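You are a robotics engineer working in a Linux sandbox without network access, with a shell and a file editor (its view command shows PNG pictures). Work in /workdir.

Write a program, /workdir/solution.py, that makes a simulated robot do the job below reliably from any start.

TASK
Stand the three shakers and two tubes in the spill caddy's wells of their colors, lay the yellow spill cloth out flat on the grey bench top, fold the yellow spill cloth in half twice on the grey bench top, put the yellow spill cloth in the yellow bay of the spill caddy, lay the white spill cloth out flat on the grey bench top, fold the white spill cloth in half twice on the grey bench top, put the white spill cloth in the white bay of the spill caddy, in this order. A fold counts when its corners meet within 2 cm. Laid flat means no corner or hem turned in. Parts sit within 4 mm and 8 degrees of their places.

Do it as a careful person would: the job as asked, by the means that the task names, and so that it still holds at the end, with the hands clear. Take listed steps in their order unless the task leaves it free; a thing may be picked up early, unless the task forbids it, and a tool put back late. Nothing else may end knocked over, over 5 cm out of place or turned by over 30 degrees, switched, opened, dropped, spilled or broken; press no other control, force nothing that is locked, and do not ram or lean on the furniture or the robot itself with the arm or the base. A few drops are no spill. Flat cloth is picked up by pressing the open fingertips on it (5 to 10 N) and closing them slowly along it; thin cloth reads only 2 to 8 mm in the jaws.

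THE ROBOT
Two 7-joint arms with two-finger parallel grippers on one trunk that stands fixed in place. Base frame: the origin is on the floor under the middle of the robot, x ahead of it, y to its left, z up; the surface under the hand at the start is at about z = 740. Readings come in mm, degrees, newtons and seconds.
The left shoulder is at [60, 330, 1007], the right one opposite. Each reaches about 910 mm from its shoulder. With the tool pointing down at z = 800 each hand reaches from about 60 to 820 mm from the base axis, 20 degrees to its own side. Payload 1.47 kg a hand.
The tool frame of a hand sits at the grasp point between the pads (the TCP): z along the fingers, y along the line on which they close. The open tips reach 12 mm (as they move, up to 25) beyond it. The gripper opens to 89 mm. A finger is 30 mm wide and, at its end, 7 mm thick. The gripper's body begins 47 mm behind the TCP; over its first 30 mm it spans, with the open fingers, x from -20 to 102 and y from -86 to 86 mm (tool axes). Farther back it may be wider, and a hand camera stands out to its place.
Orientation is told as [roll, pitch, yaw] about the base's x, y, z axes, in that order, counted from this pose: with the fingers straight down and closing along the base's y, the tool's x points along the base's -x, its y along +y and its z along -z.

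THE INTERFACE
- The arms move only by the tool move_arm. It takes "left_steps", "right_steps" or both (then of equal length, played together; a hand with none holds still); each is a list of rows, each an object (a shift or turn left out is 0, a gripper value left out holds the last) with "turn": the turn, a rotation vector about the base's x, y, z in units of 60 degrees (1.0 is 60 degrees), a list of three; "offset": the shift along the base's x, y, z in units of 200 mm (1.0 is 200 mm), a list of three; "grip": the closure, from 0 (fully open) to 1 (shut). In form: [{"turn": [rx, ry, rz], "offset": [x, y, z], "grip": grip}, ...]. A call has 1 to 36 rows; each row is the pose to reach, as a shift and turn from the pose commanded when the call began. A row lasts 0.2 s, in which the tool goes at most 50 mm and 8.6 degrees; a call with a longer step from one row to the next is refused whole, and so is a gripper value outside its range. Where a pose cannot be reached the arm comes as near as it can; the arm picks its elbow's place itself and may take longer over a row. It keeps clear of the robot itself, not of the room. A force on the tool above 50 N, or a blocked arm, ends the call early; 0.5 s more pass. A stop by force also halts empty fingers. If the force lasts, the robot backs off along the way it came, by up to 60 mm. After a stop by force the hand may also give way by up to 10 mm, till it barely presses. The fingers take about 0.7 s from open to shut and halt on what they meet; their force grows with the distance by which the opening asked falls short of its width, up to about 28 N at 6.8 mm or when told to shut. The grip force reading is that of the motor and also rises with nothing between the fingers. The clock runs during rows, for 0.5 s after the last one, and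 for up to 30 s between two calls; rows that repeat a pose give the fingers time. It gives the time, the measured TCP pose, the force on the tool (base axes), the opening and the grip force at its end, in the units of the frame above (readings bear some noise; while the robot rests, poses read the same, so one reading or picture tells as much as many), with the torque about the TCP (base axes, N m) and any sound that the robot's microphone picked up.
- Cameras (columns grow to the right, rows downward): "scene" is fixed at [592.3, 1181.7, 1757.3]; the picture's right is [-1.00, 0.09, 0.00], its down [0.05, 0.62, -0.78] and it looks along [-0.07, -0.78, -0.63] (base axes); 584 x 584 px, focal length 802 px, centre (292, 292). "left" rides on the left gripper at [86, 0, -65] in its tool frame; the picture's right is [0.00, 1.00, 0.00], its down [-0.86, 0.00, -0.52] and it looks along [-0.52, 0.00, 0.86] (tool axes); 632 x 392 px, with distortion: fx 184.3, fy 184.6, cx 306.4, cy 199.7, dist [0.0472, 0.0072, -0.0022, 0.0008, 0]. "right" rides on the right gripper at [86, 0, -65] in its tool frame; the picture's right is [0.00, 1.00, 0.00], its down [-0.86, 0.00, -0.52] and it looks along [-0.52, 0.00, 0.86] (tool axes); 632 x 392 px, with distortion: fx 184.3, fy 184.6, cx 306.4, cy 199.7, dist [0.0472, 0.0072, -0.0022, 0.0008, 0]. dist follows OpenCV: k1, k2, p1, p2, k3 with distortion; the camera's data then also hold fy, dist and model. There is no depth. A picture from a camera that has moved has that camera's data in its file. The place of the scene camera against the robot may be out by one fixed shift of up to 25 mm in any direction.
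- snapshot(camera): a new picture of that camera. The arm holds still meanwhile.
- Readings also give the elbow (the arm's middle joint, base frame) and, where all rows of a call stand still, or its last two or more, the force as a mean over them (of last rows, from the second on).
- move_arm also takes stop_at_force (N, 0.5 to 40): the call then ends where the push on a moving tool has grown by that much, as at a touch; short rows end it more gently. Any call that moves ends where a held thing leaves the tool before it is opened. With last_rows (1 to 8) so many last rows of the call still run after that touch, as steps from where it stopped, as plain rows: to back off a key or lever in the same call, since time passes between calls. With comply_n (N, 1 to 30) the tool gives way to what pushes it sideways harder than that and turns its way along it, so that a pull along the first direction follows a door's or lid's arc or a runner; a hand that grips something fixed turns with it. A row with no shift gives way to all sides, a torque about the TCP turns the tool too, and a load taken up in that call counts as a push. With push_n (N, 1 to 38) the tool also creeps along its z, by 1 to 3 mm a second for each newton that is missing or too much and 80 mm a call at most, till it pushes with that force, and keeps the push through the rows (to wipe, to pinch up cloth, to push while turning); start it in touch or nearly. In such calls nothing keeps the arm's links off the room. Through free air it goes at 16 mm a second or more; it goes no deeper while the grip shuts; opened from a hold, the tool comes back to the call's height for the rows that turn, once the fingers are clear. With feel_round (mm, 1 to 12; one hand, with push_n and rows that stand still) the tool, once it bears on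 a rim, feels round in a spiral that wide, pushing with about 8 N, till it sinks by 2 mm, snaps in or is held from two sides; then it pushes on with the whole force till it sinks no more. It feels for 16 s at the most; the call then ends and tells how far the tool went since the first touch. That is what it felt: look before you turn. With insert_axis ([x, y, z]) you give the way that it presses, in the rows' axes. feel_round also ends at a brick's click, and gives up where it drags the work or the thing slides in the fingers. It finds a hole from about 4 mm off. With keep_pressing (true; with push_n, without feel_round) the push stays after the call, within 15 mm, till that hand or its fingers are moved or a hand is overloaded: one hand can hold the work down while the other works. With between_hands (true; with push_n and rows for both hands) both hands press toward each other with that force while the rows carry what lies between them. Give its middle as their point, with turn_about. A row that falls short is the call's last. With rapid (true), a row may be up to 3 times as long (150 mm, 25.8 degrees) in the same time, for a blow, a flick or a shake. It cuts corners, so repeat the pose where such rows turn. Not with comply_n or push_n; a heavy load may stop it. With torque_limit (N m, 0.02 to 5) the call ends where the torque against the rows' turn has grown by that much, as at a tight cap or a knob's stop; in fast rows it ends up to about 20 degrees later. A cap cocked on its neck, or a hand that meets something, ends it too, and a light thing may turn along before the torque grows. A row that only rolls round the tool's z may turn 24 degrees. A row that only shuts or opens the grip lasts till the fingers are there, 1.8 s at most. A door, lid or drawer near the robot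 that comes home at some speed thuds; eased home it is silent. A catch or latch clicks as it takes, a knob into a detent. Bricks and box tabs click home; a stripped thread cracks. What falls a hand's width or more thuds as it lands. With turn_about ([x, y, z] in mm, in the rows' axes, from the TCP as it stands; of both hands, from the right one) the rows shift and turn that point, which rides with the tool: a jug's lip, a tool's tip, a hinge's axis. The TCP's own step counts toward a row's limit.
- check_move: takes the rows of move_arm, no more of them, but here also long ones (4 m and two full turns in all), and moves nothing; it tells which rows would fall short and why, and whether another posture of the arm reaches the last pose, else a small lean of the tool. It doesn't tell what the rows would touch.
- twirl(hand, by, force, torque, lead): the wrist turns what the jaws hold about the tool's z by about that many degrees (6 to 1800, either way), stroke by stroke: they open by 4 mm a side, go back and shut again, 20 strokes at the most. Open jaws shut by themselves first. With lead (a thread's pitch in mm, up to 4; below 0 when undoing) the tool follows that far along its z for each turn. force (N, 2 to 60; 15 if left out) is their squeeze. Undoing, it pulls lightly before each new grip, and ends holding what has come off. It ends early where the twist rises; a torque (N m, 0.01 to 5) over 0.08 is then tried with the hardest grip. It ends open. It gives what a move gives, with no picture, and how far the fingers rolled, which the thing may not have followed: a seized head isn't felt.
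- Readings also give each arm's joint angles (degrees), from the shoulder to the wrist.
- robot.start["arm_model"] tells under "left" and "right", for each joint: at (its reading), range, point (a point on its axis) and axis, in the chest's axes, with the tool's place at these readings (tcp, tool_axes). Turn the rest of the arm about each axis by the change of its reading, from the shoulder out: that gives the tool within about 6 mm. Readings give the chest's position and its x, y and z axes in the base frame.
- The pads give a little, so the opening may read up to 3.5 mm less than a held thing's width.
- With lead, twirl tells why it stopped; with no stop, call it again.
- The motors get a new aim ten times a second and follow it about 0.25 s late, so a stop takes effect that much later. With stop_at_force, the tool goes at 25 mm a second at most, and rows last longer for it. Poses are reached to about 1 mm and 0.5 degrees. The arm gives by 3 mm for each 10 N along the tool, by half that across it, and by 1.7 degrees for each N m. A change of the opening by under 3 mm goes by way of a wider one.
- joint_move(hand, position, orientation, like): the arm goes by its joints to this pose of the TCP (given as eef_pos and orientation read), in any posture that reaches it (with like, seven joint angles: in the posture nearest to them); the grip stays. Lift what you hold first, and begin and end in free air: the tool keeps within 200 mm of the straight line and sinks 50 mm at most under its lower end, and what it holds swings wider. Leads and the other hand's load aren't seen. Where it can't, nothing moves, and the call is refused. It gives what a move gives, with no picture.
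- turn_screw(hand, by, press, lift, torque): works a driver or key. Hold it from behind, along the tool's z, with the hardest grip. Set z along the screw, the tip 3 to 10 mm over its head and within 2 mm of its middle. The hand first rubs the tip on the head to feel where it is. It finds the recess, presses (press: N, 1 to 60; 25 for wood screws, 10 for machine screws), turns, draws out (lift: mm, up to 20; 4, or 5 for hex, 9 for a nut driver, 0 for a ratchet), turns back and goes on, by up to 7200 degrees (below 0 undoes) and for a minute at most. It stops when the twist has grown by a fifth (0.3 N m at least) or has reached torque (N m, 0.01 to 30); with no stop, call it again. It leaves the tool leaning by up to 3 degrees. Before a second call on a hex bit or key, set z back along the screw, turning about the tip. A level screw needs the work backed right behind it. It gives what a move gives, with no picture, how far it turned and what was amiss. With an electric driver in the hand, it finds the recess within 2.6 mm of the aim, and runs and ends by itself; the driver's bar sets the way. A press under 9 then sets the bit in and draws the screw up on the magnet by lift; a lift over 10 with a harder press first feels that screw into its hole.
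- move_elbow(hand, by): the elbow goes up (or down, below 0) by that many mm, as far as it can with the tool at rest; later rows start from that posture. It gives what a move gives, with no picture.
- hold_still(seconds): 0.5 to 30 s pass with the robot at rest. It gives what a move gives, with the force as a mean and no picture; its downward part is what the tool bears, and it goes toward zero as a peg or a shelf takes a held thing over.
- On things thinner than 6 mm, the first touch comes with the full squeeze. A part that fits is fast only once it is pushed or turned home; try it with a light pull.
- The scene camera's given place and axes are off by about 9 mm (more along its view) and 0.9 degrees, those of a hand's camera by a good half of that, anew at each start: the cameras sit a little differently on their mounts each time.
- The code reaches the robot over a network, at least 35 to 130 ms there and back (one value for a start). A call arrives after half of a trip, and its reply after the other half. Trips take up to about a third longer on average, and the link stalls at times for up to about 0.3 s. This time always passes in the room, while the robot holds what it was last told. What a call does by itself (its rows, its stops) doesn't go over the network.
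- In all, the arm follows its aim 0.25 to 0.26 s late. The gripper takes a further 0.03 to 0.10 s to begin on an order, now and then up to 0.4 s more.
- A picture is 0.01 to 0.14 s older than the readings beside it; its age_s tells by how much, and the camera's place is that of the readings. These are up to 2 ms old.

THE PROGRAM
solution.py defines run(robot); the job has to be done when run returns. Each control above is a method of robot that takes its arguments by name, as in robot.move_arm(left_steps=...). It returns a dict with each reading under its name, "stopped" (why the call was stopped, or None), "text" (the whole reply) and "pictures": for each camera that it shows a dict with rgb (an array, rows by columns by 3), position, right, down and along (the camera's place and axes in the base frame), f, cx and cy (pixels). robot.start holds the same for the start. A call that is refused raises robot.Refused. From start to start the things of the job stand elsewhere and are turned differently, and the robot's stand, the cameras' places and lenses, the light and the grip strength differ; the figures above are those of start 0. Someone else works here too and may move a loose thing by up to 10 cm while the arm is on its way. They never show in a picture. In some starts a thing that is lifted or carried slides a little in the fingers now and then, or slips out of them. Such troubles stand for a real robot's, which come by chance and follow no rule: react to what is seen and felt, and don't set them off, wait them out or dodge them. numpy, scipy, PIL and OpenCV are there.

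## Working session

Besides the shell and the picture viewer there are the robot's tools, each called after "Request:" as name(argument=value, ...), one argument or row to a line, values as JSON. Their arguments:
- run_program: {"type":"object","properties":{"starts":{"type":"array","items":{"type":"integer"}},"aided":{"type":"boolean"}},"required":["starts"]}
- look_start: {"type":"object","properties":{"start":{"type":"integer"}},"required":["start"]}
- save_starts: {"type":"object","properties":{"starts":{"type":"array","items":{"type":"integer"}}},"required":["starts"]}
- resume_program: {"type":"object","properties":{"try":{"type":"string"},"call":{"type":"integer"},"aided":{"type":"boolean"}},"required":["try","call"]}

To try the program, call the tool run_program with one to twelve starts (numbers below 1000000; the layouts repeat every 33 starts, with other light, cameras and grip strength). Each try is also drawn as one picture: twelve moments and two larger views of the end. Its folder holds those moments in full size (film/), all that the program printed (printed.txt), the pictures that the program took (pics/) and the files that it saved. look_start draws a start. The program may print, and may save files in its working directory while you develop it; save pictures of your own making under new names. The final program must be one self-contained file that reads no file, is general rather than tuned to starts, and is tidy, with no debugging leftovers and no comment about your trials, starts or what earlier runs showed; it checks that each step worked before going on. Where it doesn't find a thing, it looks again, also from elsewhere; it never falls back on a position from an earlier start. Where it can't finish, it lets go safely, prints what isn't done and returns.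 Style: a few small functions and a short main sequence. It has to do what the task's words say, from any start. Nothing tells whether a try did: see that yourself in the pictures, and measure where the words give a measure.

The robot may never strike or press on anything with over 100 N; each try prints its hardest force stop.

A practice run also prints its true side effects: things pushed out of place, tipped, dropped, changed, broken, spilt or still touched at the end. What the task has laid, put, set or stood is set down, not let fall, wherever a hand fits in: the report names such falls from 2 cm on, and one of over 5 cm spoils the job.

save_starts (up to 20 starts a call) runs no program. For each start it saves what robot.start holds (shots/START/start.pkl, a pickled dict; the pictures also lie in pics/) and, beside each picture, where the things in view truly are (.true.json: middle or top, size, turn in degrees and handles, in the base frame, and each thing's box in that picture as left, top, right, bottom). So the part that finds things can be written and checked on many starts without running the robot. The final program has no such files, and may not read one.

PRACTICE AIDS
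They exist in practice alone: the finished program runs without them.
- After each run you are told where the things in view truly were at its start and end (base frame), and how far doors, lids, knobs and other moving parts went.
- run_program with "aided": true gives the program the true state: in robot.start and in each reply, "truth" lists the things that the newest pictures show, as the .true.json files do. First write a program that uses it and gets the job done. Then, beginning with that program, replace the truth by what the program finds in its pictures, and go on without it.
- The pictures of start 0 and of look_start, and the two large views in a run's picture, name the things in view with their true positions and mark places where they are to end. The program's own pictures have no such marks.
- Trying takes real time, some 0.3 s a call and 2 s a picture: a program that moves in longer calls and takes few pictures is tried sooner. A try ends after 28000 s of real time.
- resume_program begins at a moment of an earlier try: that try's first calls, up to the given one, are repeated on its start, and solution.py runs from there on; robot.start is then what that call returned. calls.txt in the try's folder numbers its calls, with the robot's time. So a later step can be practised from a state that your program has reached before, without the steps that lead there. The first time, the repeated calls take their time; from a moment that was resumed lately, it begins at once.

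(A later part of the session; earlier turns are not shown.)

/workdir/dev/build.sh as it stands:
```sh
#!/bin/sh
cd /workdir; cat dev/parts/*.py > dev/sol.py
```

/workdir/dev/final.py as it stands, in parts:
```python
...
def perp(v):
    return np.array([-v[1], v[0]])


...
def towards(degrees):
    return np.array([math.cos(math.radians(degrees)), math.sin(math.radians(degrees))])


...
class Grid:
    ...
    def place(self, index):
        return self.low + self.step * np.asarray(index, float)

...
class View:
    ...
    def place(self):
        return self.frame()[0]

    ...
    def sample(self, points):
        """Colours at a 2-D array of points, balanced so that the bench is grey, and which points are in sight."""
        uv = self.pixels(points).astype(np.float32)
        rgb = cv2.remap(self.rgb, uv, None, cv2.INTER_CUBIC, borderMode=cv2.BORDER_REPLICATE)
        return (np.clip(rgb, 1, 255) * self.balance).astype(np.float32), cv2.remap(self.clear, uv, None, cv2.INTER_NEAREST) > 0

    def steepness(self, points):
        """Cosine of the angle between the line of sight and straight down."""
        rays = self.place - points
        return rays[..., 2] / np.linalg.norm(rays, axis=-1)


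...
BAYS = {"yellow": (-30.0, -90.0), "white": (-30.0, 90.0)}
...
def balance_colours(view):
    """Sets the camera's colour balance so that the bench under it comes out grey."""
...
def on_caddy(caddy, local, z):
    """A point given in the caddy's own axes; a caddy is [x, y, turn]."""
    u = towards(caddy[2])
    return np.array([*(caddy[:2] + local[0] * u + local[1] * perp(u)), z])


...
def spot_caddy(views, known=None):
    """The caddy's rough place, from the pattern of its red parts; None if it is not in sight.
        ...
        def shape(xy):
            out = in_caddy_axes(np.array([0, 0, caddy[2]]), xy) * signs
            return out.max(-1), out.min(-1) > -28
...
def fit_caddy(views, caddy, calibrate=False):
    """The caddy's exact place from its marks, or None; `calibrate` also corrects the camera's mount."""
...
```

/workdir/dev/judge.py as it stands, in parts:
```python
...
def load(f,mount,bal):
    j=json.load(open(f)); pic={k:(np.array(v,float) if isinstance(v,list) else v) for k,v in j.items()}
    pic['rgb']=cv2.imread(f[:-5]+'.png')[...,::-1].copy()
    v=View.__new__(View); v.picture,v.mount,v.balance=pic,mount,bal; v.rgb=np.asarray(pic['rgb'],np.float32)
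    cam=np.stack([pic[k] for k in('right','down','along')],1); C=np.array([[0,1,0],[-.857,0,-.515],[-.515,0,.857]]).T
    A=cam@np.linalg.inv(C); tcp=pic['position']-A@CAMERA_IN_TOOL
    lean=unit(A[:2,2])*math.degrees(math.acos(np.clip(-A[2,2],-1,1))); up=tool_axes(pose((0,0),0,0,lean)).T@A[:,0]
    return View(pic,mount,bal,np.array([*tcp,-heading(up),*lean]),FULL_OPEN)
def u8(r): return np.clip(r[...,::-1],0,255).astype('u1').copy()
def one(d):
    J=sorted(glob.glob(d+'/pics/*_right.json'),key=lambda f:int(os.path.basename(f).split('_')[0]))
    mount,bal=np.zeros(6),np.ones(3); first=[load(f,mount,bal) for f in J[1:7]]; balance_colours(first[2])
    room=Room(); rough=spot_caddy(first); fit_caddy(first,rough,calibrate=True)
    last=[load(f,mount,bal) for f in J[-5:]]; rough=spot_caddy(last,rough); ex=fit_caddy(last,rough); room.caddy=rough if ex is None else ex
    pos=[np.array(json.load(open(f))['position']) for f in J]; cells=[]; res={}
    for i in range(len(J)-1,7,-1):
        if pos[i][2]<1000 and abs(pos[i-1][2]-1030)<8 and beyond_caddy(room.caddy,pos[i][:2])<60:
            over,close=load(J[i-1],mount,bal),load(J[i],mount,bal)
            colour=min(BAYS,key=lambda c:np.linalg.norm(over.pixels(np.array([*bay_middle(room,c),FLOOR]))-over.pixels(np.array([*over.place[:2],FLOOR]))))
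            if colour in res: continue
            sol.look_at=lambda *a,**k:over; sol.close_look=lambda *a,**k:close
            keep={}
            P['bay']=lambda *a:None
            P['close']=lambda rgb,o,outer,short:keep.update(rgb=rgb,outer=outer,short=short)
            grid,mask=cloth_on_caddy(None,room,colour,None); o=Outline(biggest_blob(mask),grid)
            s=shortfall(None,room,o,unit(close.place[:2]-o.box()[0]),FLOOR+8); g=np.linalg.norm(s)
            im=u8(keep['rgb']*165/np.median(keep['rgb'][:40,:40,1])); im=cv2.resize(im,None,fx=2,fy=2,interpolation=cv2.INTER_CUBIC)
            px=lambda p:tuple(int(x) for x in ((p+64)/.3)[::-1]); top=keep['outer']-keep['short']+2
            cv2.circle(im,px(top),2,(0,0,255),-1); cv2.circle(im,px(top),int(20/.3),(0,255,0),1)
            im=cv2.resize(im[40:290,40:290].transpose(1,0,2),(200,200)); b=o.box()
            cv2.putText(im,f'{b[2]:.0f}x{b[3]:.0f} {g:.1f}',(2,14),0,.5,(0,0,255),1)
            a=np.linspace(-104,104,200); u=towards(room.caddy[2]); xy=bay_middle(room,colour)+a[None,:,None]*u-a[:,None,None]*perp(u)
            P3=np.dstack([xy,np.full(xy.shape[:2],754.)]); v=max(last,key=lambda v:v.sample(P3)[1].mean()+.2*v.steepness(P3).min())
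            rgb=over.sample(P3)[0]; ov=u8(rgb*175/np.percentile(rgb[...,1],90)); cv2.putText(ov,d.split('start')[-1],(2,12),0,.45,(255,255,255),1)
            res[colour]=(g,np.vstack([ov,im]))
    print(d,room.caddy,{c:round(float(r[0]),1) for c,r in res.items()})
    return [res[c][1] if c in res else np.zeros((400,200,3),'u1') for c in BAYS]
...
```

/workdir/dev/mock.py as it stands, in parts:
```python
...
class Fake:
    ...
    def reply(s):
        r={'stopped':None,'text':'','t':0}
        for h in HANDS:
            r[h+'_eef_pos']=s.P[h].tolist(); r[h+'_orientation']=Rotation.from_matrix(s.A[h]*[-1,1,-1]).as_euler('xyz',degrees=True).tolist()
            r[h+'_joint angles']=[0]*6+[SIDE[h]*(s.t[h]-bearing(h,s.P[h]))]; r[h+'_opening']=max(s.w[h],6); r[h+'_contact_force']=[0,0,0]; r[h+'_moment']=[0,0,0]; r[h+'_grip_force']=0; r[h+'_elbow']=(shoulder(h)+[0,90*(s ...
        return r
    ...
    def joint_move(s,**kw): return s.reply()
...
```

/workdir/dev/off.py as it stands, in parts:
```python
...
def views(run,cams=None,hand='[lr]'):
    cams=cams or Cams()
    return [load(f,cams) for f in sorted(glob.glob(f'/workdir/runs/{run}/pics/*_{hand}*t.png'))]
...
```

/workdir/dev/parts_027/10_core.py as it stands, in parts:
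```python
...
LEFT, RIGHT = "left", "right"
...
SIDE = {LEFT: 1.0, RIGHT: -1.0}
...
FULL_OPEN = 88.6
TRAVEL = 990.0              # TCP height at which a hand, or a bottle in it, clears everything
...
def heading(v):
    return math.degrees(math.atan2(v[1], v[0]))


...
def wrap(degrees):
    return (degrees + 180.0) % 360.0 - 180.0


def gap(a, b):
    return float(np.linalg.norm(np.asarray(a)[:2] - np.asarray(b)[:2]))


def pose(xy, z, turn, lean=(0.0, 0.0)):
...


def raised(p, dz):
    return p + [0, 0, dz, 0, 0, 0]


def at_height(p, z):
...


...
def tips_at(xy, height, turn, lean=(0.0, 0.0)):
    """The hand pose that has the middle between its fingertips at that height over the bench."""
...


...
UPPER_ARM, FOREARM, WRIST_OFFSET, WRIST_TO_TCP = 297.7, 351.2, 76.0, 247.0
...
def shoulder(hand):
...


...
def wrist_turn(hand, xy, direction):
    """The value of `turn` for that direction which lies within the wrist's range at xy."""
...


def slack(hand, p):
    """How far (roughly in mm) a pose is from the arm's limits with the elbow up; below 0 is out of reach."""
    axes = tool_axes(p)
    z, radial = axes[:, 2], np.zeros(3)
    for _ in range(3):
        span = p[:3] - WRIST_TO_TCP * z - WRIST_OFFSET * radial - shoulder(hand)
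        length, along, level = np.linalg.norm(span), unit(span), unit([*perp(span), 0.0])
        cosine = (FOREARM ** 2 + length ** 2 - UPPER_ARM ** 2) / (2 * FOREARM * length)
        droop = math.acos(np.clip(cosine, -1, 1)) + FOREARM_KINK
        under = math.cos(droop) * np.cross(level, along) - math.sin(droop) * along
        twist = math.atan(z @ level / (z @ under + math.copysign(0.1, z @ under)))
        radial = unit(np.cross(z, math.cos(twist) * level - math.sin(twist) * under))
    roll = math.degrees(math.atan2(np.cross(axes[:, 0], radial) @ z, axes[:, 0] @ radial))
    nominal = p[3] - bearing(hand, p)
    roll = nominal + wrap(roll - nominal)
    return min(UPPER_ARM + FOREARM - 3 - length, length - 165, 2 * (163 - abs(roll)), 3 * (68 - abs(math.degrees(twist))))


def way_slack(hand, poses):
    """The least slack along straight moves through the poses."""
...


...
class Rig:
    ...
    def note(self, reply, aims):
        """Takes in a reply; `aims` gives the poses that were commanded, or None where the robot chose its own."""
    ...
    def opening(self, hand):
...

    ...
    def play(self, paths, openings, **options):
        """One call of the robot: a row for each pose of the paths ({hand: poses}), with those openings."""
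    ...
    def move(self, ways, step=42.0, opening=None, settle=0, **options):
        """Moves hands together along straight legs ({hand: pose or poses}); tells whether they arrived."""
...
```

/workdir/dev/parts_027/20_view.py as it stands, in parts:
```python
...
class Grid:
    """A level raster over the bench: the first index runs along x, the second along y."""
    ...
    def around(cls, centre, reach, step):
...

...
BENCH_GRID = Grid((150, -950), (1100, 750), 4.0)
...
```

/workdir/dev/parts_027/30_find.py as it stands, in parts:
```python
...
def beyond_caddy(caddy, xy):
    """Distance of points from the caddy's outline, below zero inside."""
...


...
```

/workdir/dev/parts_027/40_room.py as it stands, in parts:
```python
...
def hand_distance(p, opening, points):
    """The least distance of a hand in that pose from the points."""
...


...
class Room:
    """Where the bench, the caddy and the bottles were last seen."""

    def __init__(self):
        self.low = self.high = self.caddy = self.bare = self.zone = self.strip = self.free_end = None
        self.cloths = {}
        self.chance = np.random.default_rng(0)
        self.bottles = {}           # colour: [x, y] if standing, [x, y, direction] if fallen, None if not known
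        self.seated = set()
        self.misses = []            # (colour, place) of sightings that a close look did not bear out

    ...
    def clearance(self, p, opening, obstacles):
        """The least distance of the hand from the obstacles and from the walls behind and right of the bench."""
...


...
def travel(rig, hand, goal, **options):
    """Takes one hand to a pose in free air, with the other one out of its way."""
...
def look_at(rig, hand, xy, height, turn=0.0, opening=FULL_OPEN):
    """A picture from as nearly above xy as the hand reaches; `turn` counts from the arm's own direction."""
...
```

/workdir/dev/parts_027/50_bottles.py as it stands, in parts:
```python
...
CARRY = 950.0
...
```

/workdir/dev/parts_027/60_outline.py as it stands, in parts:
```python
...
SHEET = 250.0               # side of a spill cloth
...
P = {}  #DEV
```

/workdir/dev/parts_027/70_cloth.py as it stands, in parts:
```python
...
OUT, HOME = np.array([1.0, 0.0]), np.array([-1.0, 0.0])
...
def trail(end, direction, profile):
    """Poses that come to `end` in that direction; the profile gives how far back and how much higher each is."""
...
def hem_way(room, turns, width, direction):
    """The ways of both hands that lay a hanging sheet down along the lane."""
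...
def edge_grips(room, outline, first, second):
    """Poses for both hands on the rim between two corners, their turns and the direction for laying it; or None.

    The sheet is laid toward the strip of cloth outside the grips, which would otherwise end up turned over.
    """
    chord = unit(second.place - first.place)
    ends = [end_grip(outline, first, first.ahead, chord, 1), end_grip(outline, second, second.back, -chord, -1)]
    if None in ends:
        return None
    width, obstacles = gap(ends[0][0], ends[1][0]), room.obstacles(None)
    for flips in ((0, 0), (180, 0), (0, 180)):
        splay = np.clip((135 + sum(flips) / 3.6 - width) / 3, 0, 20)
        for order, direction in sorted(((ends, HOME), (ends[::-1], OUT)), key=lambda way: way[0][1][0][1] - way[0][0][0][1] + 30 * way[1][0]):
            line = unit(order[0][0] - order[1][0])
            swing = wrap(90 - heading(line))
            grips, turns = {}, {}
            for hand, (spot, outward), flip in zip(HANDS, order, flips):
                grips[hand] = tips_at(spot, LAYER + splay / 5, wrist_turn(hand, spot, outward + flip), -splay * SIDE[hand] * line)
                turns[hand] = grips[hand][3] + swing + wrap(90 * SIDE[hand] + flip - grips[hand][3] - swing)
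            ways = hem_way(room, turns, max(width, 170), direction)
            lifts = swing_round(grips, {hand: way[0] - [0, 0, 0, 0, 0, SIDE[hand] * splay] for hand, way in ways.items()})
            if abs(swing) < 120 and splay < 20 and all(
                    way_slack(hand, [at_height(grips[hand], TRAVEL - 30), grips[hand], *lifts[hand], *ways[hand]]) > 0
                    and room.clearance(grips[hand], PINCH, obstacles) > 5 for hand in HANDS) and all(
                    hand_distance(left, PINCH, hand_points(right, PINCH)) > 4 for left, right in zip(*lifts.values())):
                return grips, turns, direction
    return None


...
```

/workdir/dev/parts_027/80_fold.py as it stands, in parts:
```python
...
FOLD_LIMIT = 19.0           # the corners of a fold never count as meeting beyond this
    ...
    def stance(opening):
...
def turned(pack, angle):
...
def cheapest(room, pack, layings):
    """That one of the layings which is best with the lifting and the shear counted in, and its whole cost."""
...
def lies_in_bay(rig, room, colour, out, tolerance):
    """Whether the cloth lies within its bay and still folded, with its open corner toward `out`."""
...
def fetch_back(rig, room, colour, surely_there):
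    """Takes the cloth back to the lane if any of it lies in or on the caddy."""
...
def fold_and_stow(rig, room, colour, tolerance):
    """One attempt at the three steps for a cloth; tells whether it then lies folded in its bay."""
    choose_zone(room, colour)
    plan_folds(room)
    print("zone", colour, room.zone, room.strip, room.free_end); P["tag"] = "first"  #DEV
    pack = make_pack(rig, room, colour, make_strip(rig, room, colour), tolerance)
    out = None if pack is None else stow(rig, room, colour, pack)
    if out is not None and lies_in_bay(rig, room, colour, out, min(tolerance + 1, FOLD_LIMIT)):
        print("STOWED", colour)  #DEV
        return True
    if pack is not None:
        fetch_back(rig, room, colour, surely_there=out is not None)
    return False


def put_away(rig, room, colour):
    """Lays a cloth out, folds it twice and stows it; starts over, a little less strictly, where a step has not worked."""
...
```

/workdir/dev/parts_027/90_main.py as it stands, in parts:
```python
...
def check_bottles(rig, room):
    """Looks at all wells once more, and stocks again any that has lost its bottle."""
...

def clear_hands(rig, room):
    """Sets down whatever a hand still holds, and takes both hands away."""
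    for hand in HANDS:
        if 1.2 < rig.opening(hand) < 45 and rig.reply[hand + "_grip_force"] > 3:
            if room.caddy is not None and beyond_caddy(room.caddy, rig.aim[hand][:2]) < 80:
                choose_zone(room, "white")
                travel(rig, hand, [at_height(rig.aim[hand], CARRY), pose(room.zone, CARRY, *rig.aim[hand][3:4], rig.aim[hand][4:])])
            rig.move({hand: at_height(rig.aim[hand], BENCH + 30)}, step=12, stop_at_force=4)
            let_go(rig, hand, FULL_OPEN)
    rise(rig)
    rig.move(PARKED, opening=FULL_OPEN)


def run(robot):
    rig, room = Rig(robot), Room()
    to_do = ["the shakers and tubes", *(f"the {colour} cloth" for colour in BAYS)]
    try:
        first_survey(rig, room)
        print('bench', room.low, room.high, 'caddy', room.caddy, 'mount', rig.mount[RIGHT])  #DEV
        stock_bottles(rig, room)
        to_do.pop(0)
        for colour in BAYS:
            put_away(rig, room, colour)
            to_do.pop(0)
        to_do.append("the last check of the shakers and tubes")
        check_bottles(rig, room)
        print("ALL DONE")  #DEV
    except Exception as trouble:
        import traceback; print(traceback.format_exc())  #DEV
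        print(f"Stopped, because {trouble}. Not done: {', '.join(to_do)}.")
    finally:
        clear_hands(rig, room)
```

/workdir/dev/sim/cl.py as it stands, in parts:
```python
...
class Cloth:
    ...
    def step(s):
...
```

View /workdir/dev/view/a.png

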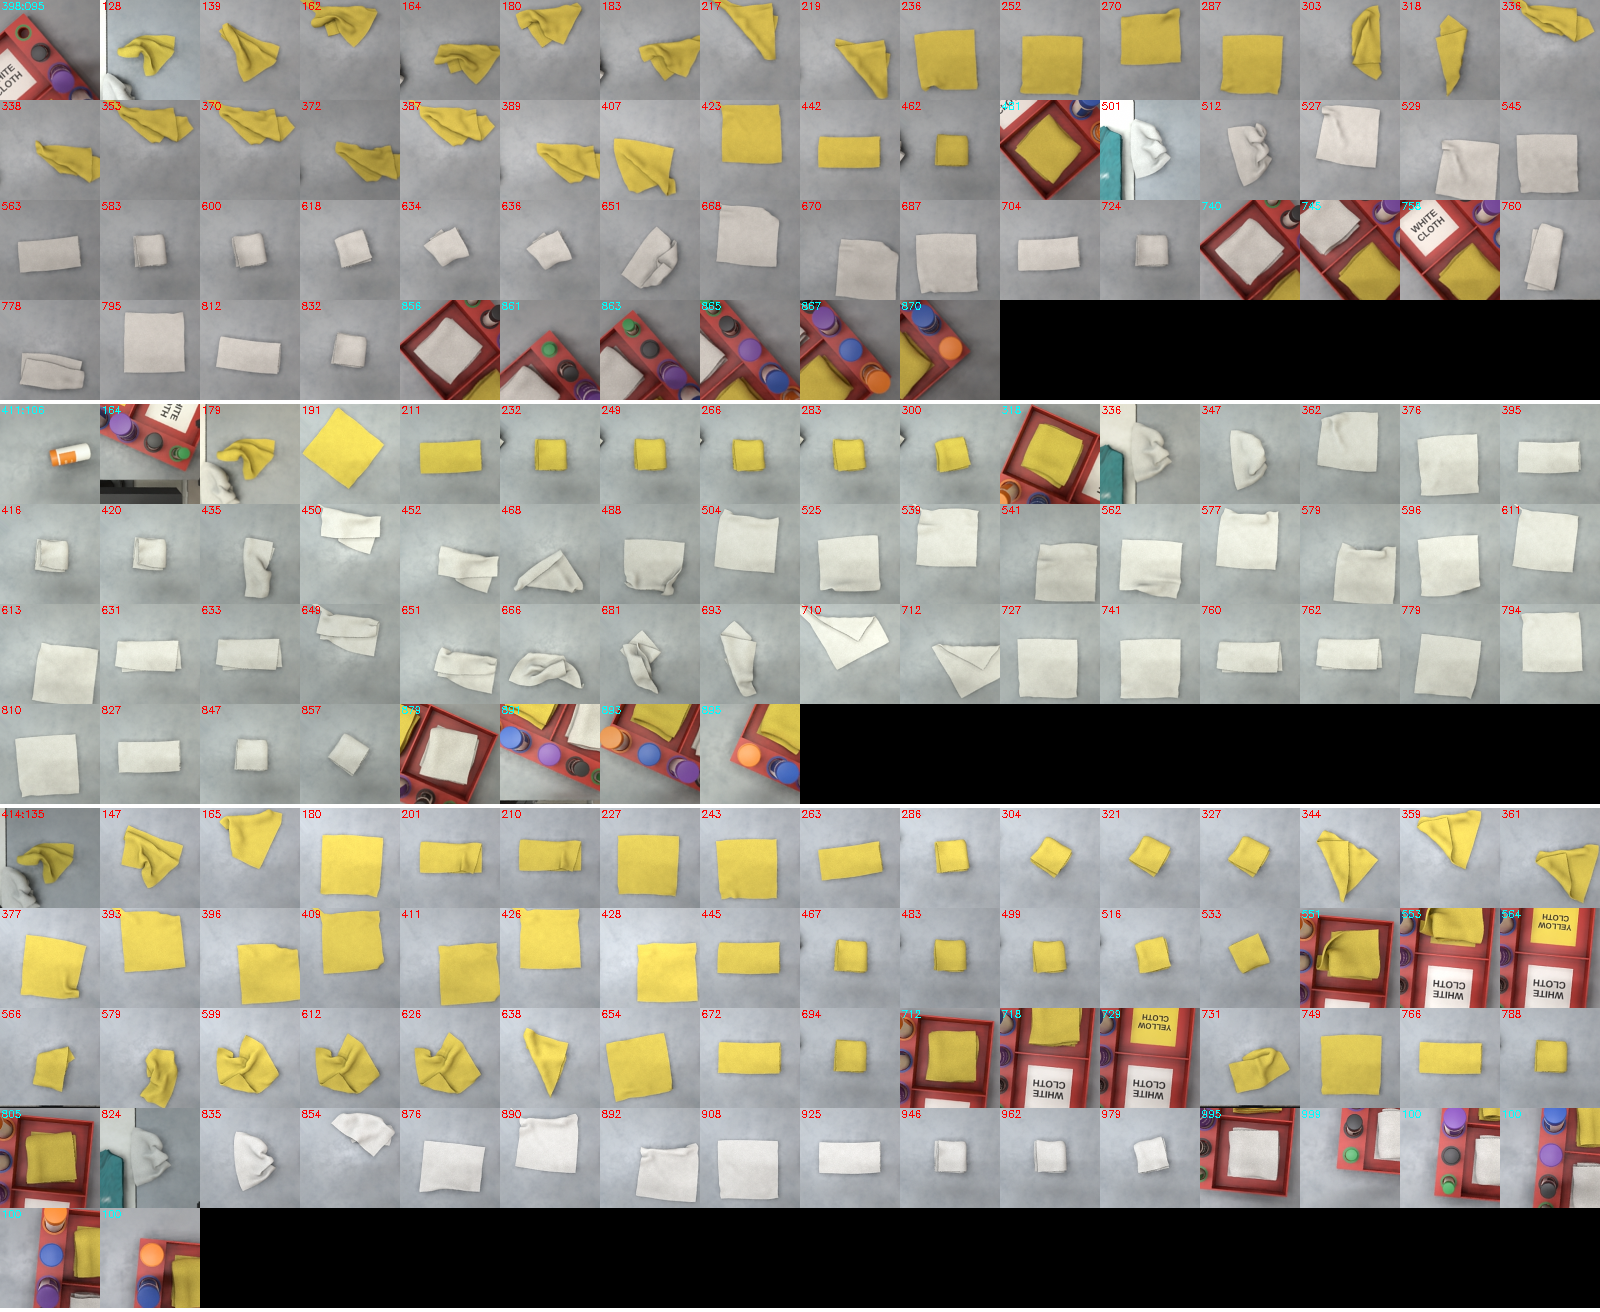

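```bash
cd /workdir && ls runs/027_start411/pics/*.png | sed 's/.*\///' | head -48 | tr '\n' ' '; echo; sed -n 60,100p runs/027_start411/calls.txt | cut -c1-150; cat dev/mont.py
```

```text
000_left.png 000_right.png 000_scene.png 006_left.png 007_right.png 009_left.png 010_right.png 013_left.png 014_right.png 019_right.png 024_right.png 030_right.png 033_right.png 040_right.png 046_right.png 049_right.png 057_right.png 063_right.png 066_right.png 074_right.png 083_right.png 085_right.png 094_left.png 095_right.png 097_left.png 098_right.png 100_left.png 101_right.png 106_right.png 108_right.png 123_left.png 124_right.png 126_left.png 127_right.png 131_left.png 132_right.png 135_right.png 142_right.png 148_right.png 150_right.png 158_right.png 164_right.png 167_left.png 168_right.png 170_left.png 171_right.png 175_left.png 176_right.png 
60 99.8 s move_arm
61 105.1 s move_arm
62 105.9 s move_arm
63 108.0 s move_arm
64 108.9 s move_arm
65 110.7 s move_arm
66 110.7 s snapshot
67 114.9 s move_arm
68 114.9 s snapshot
69 116.1 s move_arm
70 118.9 s move_arm
71 120.3 s move_arm
72 122.0 s move_arm
73 124.2 s move_arm
74 126.8 s move_arm
75 126.8 s snapshot
76 126.9 s snapshot
77 129.0 s move_arm
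78 129.0 s snapshot
79 129.1 s snapshot
80 131.2 s move_arm
81 131.3 s snapshot
82 131.3 s snapshot
83 135.3 s move_arm
84 137.4 s move_arm
85 138.6 s move_elbow
86 138.6 s snapshot
87 140.1 s move_arm
88 140.2 s snapshot
89 143.4 s move_arm
90 146.7 s move_arm
91 149.8 s move_arm
92 155.1 s move_arm
93 157.0 s move_arm
94 159.1 s move_arm
95 161.6 s move_arm
96 166.3 s move_arm
97 167.7 s move_arm
98 168.4 s move_arm
99 171.2 s move_arm
100 171.2 s snapshot
import sys, numpy as np, cv2
def mont(ims, cols, scale=1.0):
    ims=[cv2.resize(i,None,fx=scale,fy=scale,interpolation=cv2.INTER_AREA if scale<1 else cv2.INTER_CUBIC) if scale!=1 else i for i in ims]
    h=max(i.shape[0] for i in ims); w=max(i.shape[1] for i in ims)
    rows=(len(ims)+cols-1)//cols
    out=np.zeros((rows*h,cols*w,3),np.uint8)
    for k,i in enumerate(ims):
        if i.ndim==2: i=cv2.cvtColor(i,cv2.COLOR_GRAY2BGR)
        out[k//cols*h:k//cols*h+i.shape[0],k%cols*w:k%cols*w+i.shape[1]]=i
    return out
if __name__=='__main__':
    out,cols,scale=sys.argv[1],int(sys.argv[2]),float(sys.argv[3])
    ims=[]
    for f in sys.argv[4:]:
        i=cv2.imread(f); cv2.putText(i,f[-28:],(4,16),0,0.5,(0,0,255),1); ims.append(i)
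    cv2.imwrite(out,mont(ims,cols,scale))
```

```bash
cd /workdir/runs/027_start411/pics && python3 /workdir/dev/mont.py /workdir/dev/view/a.png 3 0.8 066_right.png 074_right.png 083_right.png 085_right.png 095_right.png 106_right.png
```

```text
(no output)
```

View /workdir/dev/view/a.png

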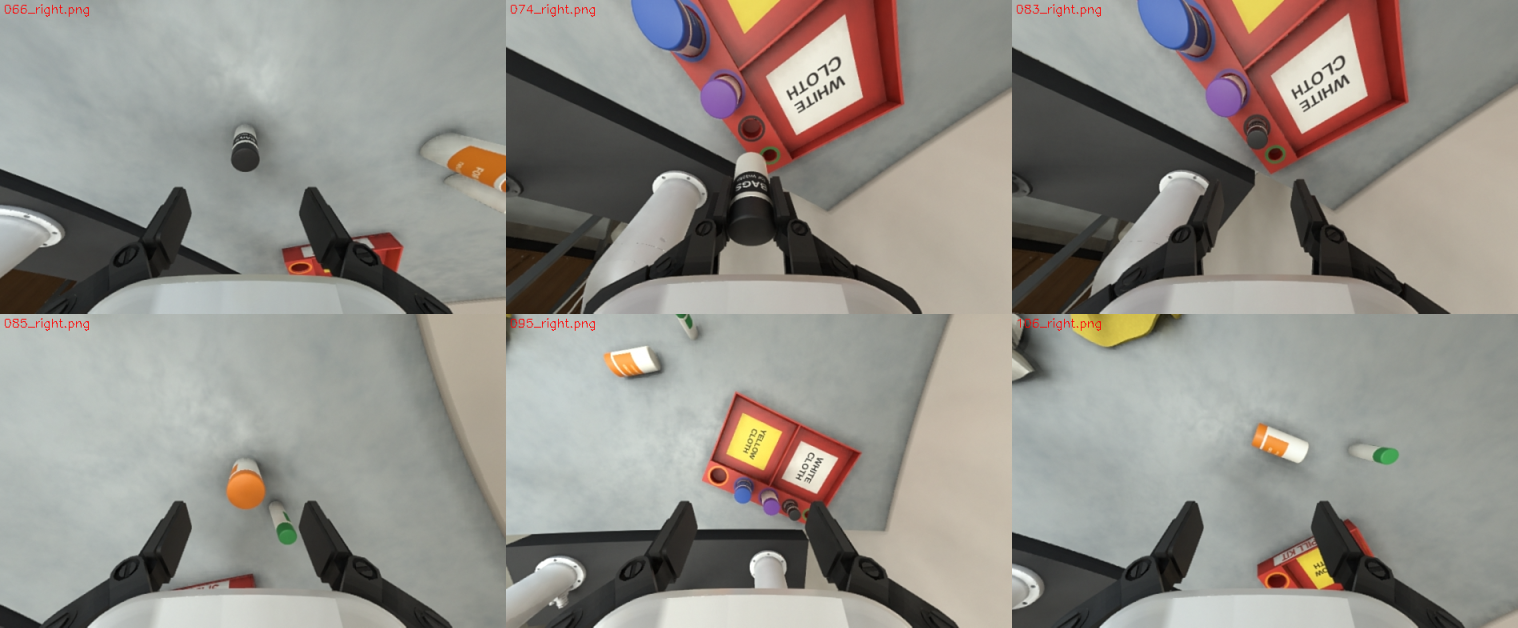

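```bash
cd /workdir && cat > dev/endview.py <<'E'
"""endview.py RUN... : the whole caddy from the last pictures of each try"""
import sys,re
src=open('/workdir/dev/judge.py').read().split('def one(d)')[0]; exec(src)
cells=[]
for r in sys.argv[1:]:
  for d in sorted(glob.glob(f'/workdir/runs/{r}_start*')):
    J=sorted(glob.glob(d+'/pics/*_right.json'),key=lambda f:int(os.path.basename(f).split('_')[0]))
    mount,bal=np.zeros(6),np.ones(3); first=[load(f,mount,bal) for f in J[1:7]]; balance_colours(first[2])
    rough=spot_caddy(first); fit_caddy(first,rough,calibrate=True)
    last=[load(f,mount,bal) for f in J[-7:]]; last=[v for v in last if v.place[2]>1000]; c=spot_caddy(last,rough); ex=fit_caddy(last,c); c=c if ex is None else ex
    a=np.linspace(-104,104,200); u=towards(c[2]); xy=on_caddy(c,BAYS['yellow'],0)[:2]+a[None,:,None]*u-a[:,None,None]*perp(u)
    P3=np.dstack([xy,np.full(xy.shape[:2],754.)]); v=max(last,key=lambda v:v.sample(P3)[1].mean()+.5*v.steepness(P3).min())
    rgb=v.sample(P3)[0]; ov=u8(rgb*175/np.percentile(rgb[...,1],90)); cv2.putText(ov,d.split('start')[-1],(2,12),0,.45,(255,255,255),1); cells.append(ov)
W=8; cells+=[0*cells[0]]*(-len(cells)%W)
cv2.imwrite('/workdir/dev/view/a.png',np.vstack([np.hstack(cells[i:i+W]) for i in range(0,len(cells),W)]))
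E
python3 dev/endview.py 026 027; awk 'length>120' dev/final.py | wc -l; awk 'length>130' dev/final.py | wc -l
```

```text
48
11
```

View /workdir/dev/view/a.png

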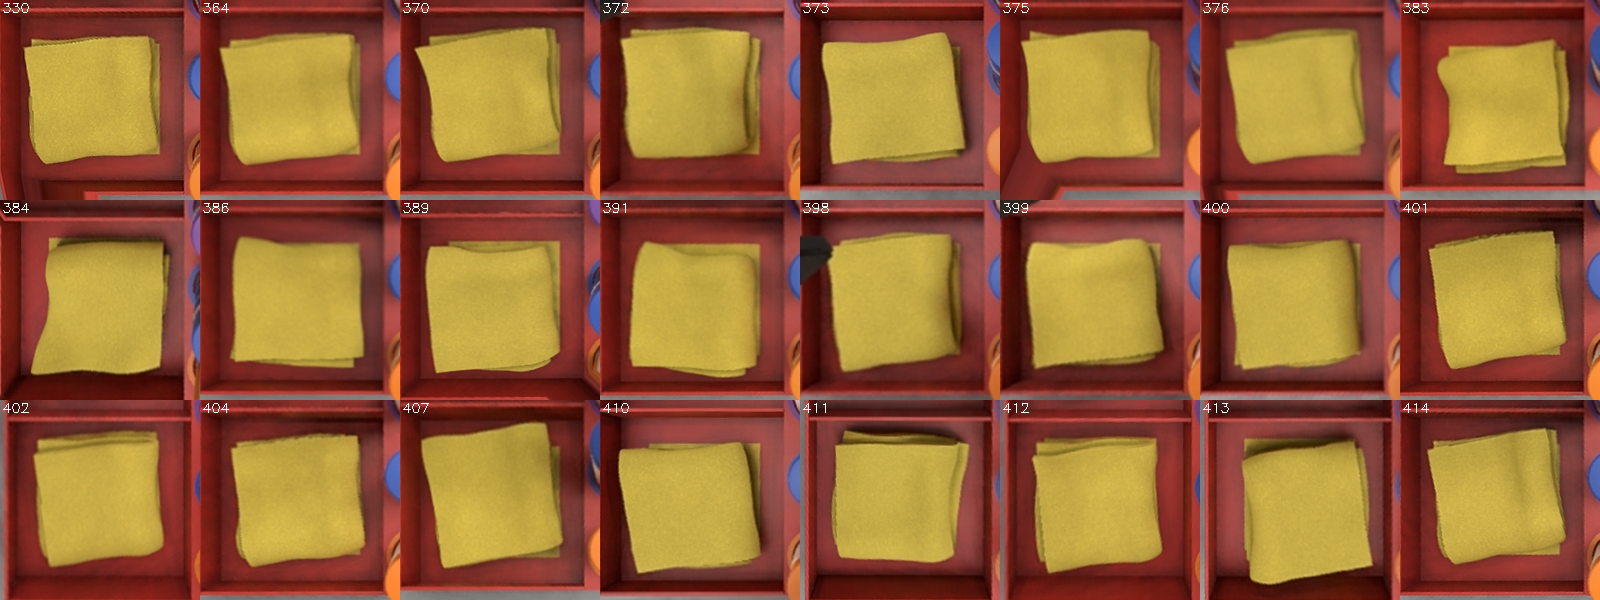

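```bash
cd /workdir && grep -v '#DEV' dev/sol.py | awk 'length>124 {print length": "$0}'
```

```text
130:             if self.reply["stopped"] or any(np.linalg.norm(self.pose[hand] - path[end - 1]) > 22 for hand, path in paths.items()):
125:                 self.note(self.robot.joint_move(hand=hand, position=p[:3].tolist(), like=[float(angle) for angle in upright],
129:         self.play({hand: [self.aim[hand] + stance(opening) - stance(self.opening(hand)) for opening in ahead] for hand in hands},
127:         return (np.clip(rgb, 1, 255) * self.balance).astype(np.float32), cv2.remap(self.clear, uv, None, cv2.INTER_NEAREST) > 0
134:             errors = [view.pixels(on_caddy(x, local, local[2]), x[3:] if calibrate else None) - pixel for view, local, pixel in marks]
138:                 points += [[*(xy[:2] + radius * towards(a)), z] for a in range(0, 360, 30) for z in np.linspace(BENCH, FLOOR + height, 7)]
135:         return min(hand_distance(p, opening, obstacles), self.high[0] - points[:, 0].max() - 10, points[:, 1].min() - self.low[1] - 10)
125:     free = (ndimage.distance_transform_edt(room.bare)[::8, ::8] * BENCH_GRID.step > 45) & (beyond_caddy(room.caddy, xy) > 70)
129:         p = tips_at(lying[:2], 1.5 + abs(slant @ axis) / 4 + askew * jaws / 110, wrist_turn(hand, lying, lying[2] + flip), slant)
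129:         hand = RIGHT if gap(room.cloths[colour], shoulder(RIGHT)) < 760 and room.cloths[colour][1] < room.zone[1] + 170 else LEFT
128:         rig.move({hand: [at_height(p, TRAVEL - 30), at_height(p, ABOVE)] for hand, p in grips.items()}, opening=width, settle=1)
130:     way = trail(tips_at(room.zone + 40 * side, 14, 90 * SIDE[hand], -22 * side), side, ((190, 270), (170, 170), (30, 16), (0, 0)))
130:     rig.move({helper: [at_height(pin, TRAVEL - 30) - [*(80 * side), 0, 0, 0, 0], raised(pin, 40)]}, step=30, opening=24, settle=1)
127:     """Lifts the cloth by one of those spots till it hangs free, and draws it out along the lane; tells whether it got hold."""
125:         rig.move({hand: [lift[-1] + [10, 0, -20, 0, 0, 0], pose((x + 40, y), 810, turn), tips_at((x, y), 8, turn)]}, step=28)
127:     for along, deep in sorted(itertools.product(range(20, 84, 5), range(29, 60, 5)), key=lambda step: step[0] + 1.5 * step[1]):
133:     ways = {hand: trail(tips_at((end, room.zone[1] + SIDE[hand] * width / 2), 7, turns[hand]), direction, profile) for hand in HANDS}
146:         half = towards(heading(before) + share * wrap(heading(after) - heading(before))) * np.interp(share, (0, 1), (gap(*first), gap(*last))) / 2
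142:         for order, direction in sorted(((ends, HOME), (ends[::-1], OUT)), key=lambda way: way[0][1][0][1] - way[0][0][0][1] + 30 * way[1][0]):
130:                 grips[hand] = tips_at(spot, LAYER + splay / 5, wrist_turn(hand, spot, outward + flip), -splay * SIDE[hand] * line)
130:         rig.move({hand: way[0] for hand, way in hem_way(room, turns, SHEET - 20, direction).items()}, step=2.5, stop_at_force=1.5)
139:         poses = [(hand, tips_at(middle + [x, 91 * SIDE[hand]], up, 90 * SIDE[hand])) for hand in HANDS for x, up in ((0, 13), (-230, 130))]
135:     plans = [(room.zone + shift, out) for shift in itertools.product((70, 100), range(-60, 61, 15)) for out in (RIGHTWARD, -RIGHTWARD)]
125:     turn = min((wrist_turn(LEFT, rim, heading(way)) for way in (hem, -hem)), key=lambda turn: abs(turn - bearing(LEFT, rim)))
135:         rig.move({LEFT: [tips_at(start + along * (goal - start), up, turn, lean * out) for along, up, lean in arc]}, step=14, settle=2)
126:     p = max(choices, key=lambda p: min(way_slack(RIGHT, [p, at_height(p, 930)]), room.clearance(p, FULL_OPEN, obstacles), 12))
128:         way = [tips_at(start + along * out, level - BENCH + up, turn, lean * ahead - tilt * out) for along, up, tilt in profile]
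138:     return min(range(-200, 201, 20), key=lambda angle: cheapest(room, turned(pack, angle), layings).cost + bool(angle) + abs(angle) / 300)
129:         spots = [(-min(off_label[i, j], 20) / 20, grid.xy[i, j], heights[i, j], bearing(RIGHT, grid.xy[i, j])) for i, j in cells]
132:                 travel(rig, hand, [at_height(rig.aim[hand], CARRY), pose(room.zone, CARRY, *rig.aim[hand][3:4], rig.aim[hand][4:])])
```

```bash
cd /workdir && cat > /tmp/ed.py <<'E'
import glob
def rep(f,a,b):
    p='dev/parts/'+f; s=open(p).read(); assert s.count(a)==1,(f,a,s.count(a)); open(p,'w').write(s.replace(a,b))
rep('10_core.py','''            if self.reply["stopped"] or any(np.linalg.norm(self.pose[hand] - path[end - 1]) > 22 for hand, path in paths.items()):
''','''            astray = any(np.linalg.norm(self.pose[hand] - path[end - 1]) > 22 for hand, path in paths.items())
            if self.reply["stopped"] or astray:
''')
rep('10_core.py','''        self.play({hand: [self.aim[hand] + stance(opening) - stance(self.opening(hand)) for opening in ahead] for hand in hands},
                  openings, **options)
''','''        self.play({hand: [self.aim[hand] + stance(opening) - stance(self.opening(hand)) for opening in ahead]
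                   for hand in hands}, openings, **options)
''')
rep('10_core.py','''                self.note(self.robot.joint_move(hand=hand, position=p[:3].tolist(), like=[float(angle) for angle in upright],
                                                orientation=self.reply[hand + "_orientation"]), {hand: self.aim[hand]})
''','''                reply = self.robot.joint_move(hand=hand, position=p[:3].tolist(), like=list(map(float, upright)),
                                              orientation=self.reply[hand + "_orientation"])
                self.note(reply, {hand: self.aim[hand]})
''')
rep('10_core.py','''    return min(UPPER_ARM + FOREARM - 3 - length, length - 165, 2 * (163 - abs(roll)), 3 * (68 - abs(math.degrees(twist))))
''','''    return min(UPPER_ARM + FOREARM - 3 - length, length - 165,
               2 * (163 - abs(roll)), 3 * (68 - abs(math.degrees(twist))))
''')
rep('20_view.py','''        return (np.clip(rgb, 1, 255) * self.balance).astype(np.float32), cv2.remap(self.clear, uv, None, cv2.INTER_NEAREST) > 0
''','''        seen = cv2.remap(self.clear, uv, None, cv2.INTER_NEAREST) > 0
        return (np.clip(rgb, 1, 255) * self.balance).astype(np.float32), seen
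''')
rep('40_room.py','''        return min(hand_distance(p, opening, obstacles), self.high[0] - points[:, 0].max() - 10, points[:, 1].min() - self.low[1] - 10)
''','''        from_walls = min(self.high[0] - points[:, 0].max(), points[:, 1].min() - self.low[1]) - 10
        return min(hand_distance(p, opening, obstacles), from_walls)
''')
rep('40_room.py','''        self.cloths = {}
''','''        self.cloths = {}            # colour: [x, y] of its middle on the bench
        self.stowed = {}            # colour: the way its open corner points in its bay
''')
rep('40_room.py','''    """Where the bench, the caddy and the bottles were last seen."""''','''    """Where the bench, the caddy, the bottles and the cloths were last seen."""''')
rep('50_bottles.py','''    free = (ndimage.distance_transform_edt(room.bare)[::8, ::8] * BENCH_GRID.step > 45) & (beyond_caddy(room.caddy, xy) > 70)
''','''    bare_around = ndimage.distance_transform_edt(room.bare)[::8, ::8] * BENCH_GRID.step
    free = (bare_around > 45) & (beyond_caddy(room.caddy, xy) > 70)
''')
rep('50_bottles.py','''        p = tips_at(lying[:2], 1.5 + abs(slant @ axis) / 4 + askew * jaws / 110, wrist_turn(hand, lying, lying[2] + flip), slant)
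''','''        height = 1.5 + abs(slant @ axis) / 4 + askew * jaws / 110
        p = tips_at(lying[:2], height, wrist_turn(hand, lying, lying[2] + flip), slant)
''')
rep('60_outline.py','''        hand = RIGHT if gap(room.cloths[colour], shoulder(RIGHT)) < 760 and room.cloths[colour][1] < room.zone[1] + 170 else LEFT
        views.append(look_at(rig, hand, spot, 1120))
        grid = Grid.around(room.cloths[colour], 330, 1.5)
''','''        middle = room.cloths[colour]
        hand = RIGHT if gap(middle, shoulder(RIGHT)) < 760 and middle[1] < room.zone[1] + 170 else LEFT
        views.append(look_at(rig, hand, spot, 1120))
        grid = Grid.around(middle, 330, 1.5)
''')
rep('70_cloth.py','''    way = trail(tips_at(room.zone + 40 * side, 14, 90 * SIDE[hand], -22 * side), side, ((190, 270), (170, 170), (30, 16), (0, 0)))
''','''    end = tips_at(room.zone + 40 * side, 14, 90 * SIDE[hand], -22 * side)
    way = trail(end, side, ((190, 270), (170, 170), (30, 16), (0, 0)))
''')
rep('70_cloth.py','''    rig.move({helper: [at_height(pin, TRAVEL - 30) - [*(80 * side), 0, 0, 0, 0], raised(pin, 40)]}, step=30, opening=24, settle=1)
''','''    aside = at_height(pin, TRAVEL - 30) - [*(80 * side), 0, 0, 0, 0]
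    rig.move({helper: [aside, raised(pin, 40)]}, step=30, opening=24, settle=1)
''')
rep('70_cloth.py','''"""Lifts the cloth by one of those spots till it hangs free, and draws it out along the lane; tells whether it got hold."""''','''"""Lifts the cloth clear by one of those spots and draws it out along the lane; tells whether it got hold."""''')
rep('70_cloth.py','''        rig.move({hand: [lift[-1] + [10, 0, -20, 0, 0, 0], pose((x + 40, y), 810, turn), tips_at((x, y), 8, turn)]}, step=28)
''','''        down = [lift[-1] + [10, 0, -20, 0, 0, 0], pose((x + 40, y), 810, turn), tips_at((x, y), 8, turn)]
        rig.move({hand: down}, step=28)
''')
rep('70_cloth.py','''    for along, deep in sorted(itertools.product(range(20, 84, 5), range(29, 60, 5)), key=lambda step: step[0] + 1.5 * step[1]):
''','''    steps = itertools.product(range(20, 84, 5), range(29, 60, 5))
    for along, deep in sorted(steps, key=lambda step: step[0] + 1.5 * step[1]):
''')
rep('70_cloth.py','''        half = towards(heading(before) + share * wrap(heading(after) - heading(before))) * np.interp(share, (0, 1), (gap(*first), gap(*last))) / 2
''','''        line = towards(heading(before) + share * wrap(heading(after) - heading(before)))
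        half = line * np.interp(share, (0, 1), (gap(*first), gap(*last))) / 2
''')
rep('70_cloth.py','''    for flips in ((0, 0), (180, 0), (0, 180)):
        splay = np.clip((135 + sum(flips) / 3.6 - width) / 3, 0, 20)
        for order, direction in sorted(((ends, HOME), (ends[::-1], OUT)), key=lambda way: way[0][1][0][1] - way[0][0][0][1] + 30 * way[1][0]):
''','''    orders = [(ends, HOME), (ends[::-1], OUT)]
    if ends[1][0][1] - ends[0][0][1] > 30:
        orders.reverse()
    for flips in ((0, 0), (180, 0), (0, 180)):
        splay = np.clip((135 + sum(flips) / 3.6 - width) / 3, 0, 20)
        for order, direction in orders:
''')
rep('70_cloth.py','''        rig.move({hand: way[0] for hand, way in hem_way(room, turns, SHEET - 20, direction).items()}, step=2.5, stop_at_force=1.5)
''','''        taut = {hand: way[0] for hand, way in hem_way(room, turns, SHEET - 20, direction).items()}
        rig.move(taut, step=2.5, stop_at_force=1.5)
''')
rep('80_fold.py','''        rig.move({LEFT: [tips_at(start + along * (goal - start), up, turn, lean * out) for along, up, lean in arc]}, step=14, settle=2)
''','''        over = [tips_at(start + along * (goal - start), up, turn, lean * out) for along, up, lean in arc]
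        rig.move({LEFT: over}, step=14, settle=2)
''')
rep('80_fold.py','''    p = max(choices, key=lambda p: min(way_slack(RIGHT, [p, at_height(p, 930)]), room.clearance(p, FULL_OPEN, obstacles), 12))
''','''    p = max(choices, key=lambda p: min(12, way_slack(RIGHT, [p, at_height(p, 930)]),
                                       room.clearance(p, FULL_OPEN, obstacles)))
''')
rep('80_fold.py','''    return min(range(-200, 201, 20), key=lambda angle: cheapest(room, turned(pack, angle), layings).cost + bool(angle) + abs(angle) / 300)
''','''    return min(range(-200, 201, 20),
               key=lambda angle: cheapest(room, turned(pack, angle), layings).cost + bool(angle) + abs(angle) / 300)
''')
rep('80_fold.py','''        print("STOWED", colour)  #DEV
''','''        print("STOWED", colour)  #DEV
        room.stowed[colour] = out
''')
rep('90_main.py','''def clear_hands(rig, room):''','''def check_cloths(rig, room):
    """Looks into both bays once more; from the first disturbed cloth on, the cloths are put away anew."""
    def in_order(colour):
        if P.get("spoil") == colour: return False  #DEV
        return lies_in_bay(rig, room, colour, room.stowed[colour], FOLD_LIMIT + 1)

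    for colour in list(itertools.dropwhile(in_order, BAYS)):
        print("NOTE redo", colour)  #DEV
        fetch_back(rig, room, colour, surely_there=True)
        put_away(rig, room, colour)


def clear_hands(rig, room):''')
rep('90_main.py','''                travel(rig, hand, [at_height(rig.aim[hand], CARRY), pose(room.zone, CARRY, *rig.aim[hand][3:4], rig.aim[hand][4:])])
''','''                up = at_height(rig.aim[hand], CARRY)
                travel(rig, hand, [up, pose(room.zone, CARRY, up[3], up[4:])])
''')
rep('90_main.py','''        to_do.append("the last check of the shakers and tubes")
        check_bottles(rig, room)
''','''        to_do.append("the last check of the caddy")
        check_bottles(rig, room)
        check_cloths(rig, room)
''')
rep('90_main.py','''    finally:
        clear_hands(rig, room)
''','''    with contextlib.suppress(robot.Refused):
        clear_hands(rig, room)
''')
E
python3 /tmp/ed.py && cat > /tmp/wrap.py <<'E'
import glob,ast
LIM=120
def breaks(l):
    st=[]; q=None
    for i,ch in enumerate(l):
        if q:
            if ch==q: q=None
        elif ch in '"\'': q=ch
        elif ch in '([{': st.append(i)
        elif ch in ')]}':
            if st: st.pop()
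        elif ch==' ' and st:
            kind=0 if l[i:].startswith(' for ') else 1 if l[i-1]==',' else 1 if l[i:].startswith((' and ',' or ',' if ')) else None
            if kind is None: continue
            if l[i-1]==',' and ' for ' in l[st[-1]:i] : continue
            ind=st[-1]+1
            if i<=LIM and ind+len(l)-i-1<=LIM: yield (len(st),kind,abs(i-(len(l)*.72)),i,ind)
for p in sorted(glob.glob('dev/parts/*.py')):
    s=open(p).read(); out=[]
    for l in s.split('\n'):
        if len(l)>LIM and '#DEV' not in l:
            b=[] if '"""' in l or '  # ' in l else sorted(breaks(l))
            if b: _,_,_,i,ind=b[0]; out+=[l[:i],' '*ind+l[i+1:]]; print(out[-2]); print(out[-1]); continue
            print('CANNOT',len(l),l)
        out.append(l)
    t='\n'.join(out); assert ast.dump(ast.parse(s))==ast.dump(ast.parse(t)); open(p,'w').write(t)
E
python3 /tmp/wrap.py; sh dev/final.sh
```

```text
        paths = {hand: np.stack([np.interp(ticks, marks, way[:, k]) for k in range(6)], 1)
                 for hand, way in ways.items()}
            parts.append(box_corners((-21, 21), (side * (half - 7), side * (half + 19)),
                                     (-25, 22 if half > 40 else 31)))
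        return self.picture["position"] + axes @ mount[:3], axes @ Rotation.from_rotvec(mount[3:],
                                                                                        degrees=True).as_matrix()
        score = cv2.filter2D(signed, -1, (pattern / abs(pattern).sum()).astype(np.float32),
                             borderType=cv2.BORDER_CONSTANT)
            errors = [view.pixels(on_caddy(x, local, local[2]), x[3:] if calibrate else None) - pixel
                      for view, local, pixel in marks]
        total, weights = total + weight * (cv2.filter2D(mask, -1,
                                                        disc / disc.sum()) ** 2 - 0.65 * beyond), weights + weight
                points += [[*(xy[:2] + radius * towards(a)), z] for a in range(0, 360, 30)
                           for z in np.linspace(BENCH, FLOOR + height, 7)]
    views = [look_at(rig, RIGHT if rough[1] < 150 else LEFT, rough[:2] + shift, 1030)
             for shift in ((0, 45), (-30, -45))]
        angles = np.degrees(np.arctan2(ahead[:, 0] * back[:, 1] - ahead[:, 1] * back[:, 0],
                                       (back * ahead).sum(1))) % 360
    rig.move({hand: [p, within_reach(hand, pose(p, max(ABOVE + 40, p[2]), p[3]))]
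              for hand, p in clear.items()}, step=25)
        rig.move({hand: [at_height(p, TRAVEL - 30), at_height(p, ABOVE)]
                  for hand, p in grips.items()}, opening=width, settle=1)
CANNOT 122     """Frees a hand of a cloth that may have caught on a finger: trails it onto the lane, where the other hand pins it."""
    ways = {hand: trail(tips_at((end, room.zone[1] + SIDE[hand] * width / 2), 7, turns[hand]), direction, profile)
            for hand in HANDS}
                grips[hand] = tips_at(spot, LAYER + splay / 5, wrist_turn(hand, spot, outward + flip),
                                      -splay * SIDE[hand] * line)
            lifts = swing_round(grips,
                                {hand: way[0] - [0, 0, 0, 0, 0, SIDE[hand] * splay] for hand, way in ways.items()})
        poses = [(hand, tips_at(middle + [x, 91 * SIDE[hand]], up, 90 * SIDE[hand])) for hand in HANDS
                 for x, up in ((0, 13), (-230, 130))]
        return min(22, free, *(slack(hand, p) for hand, p in poses)) - gap(middle,
                                                                           room.zone + 100 * OUT) / 8 - 2 * out[1]
    plans = [(room.zone + shift, out) for shift in itertools.product((70, 100), range(-60, 61, 15))
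             for out in (RIGHTWARD, -RIGHTWARD)]
    rig.fingers(HANDS, [0, *np.linspace(thickness, PINCH, 6)[1:], PINCH, PINCH],
                keeping_still(HOME, thickness), push_n=5)
    turn = min((wrist_turn(LEFT, rim, heading(way))
                for way in (hem, -hem)), key=lambda turn: abs(turn - bearing(LEFT, rim)))
    cloth = biggest_blob(ndimage.binary_opening(seen & ((tint - (own + ground) / 2) @ (own - ground) > 0),
                                                np.ones((7, 7))))
        way = [tips_at(start + along * out, level - BENCH + up, turn, lean * ahead - tilt * out)
               for along, up, tilt in profile]
        options.append(Laying(awkward + hardship(room, RIGHT, [at_height(way[0], TRAVEL), *way, opened]),
                              flip, out, way))
    return (pinch_rim(rig, RIGHT, pack.tip, pack.out, PACK_SPAN, 4, grip[3])
            and rig.move({RIGHT: way}, step=14, settle=3)
    laying = cheapest(room, pack,
                      [best_laying(room, pack, flip, pack.middle - 5 * pack.out, BENCH, turned(pack, angle).out)
        spots = [(-min(off_label[i, j], 20) / 20, grid.xy[i, j], heights[i, j], bearing(RIGHT, grid.xy[i, j]))
                 for i, j in cells]
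CANNOT 122     """Lays a cloth out, folds it twice and stows it; starts over, a little less strictly, where a step has not worked."""
unused globals []
lines 1890 longest 122
```

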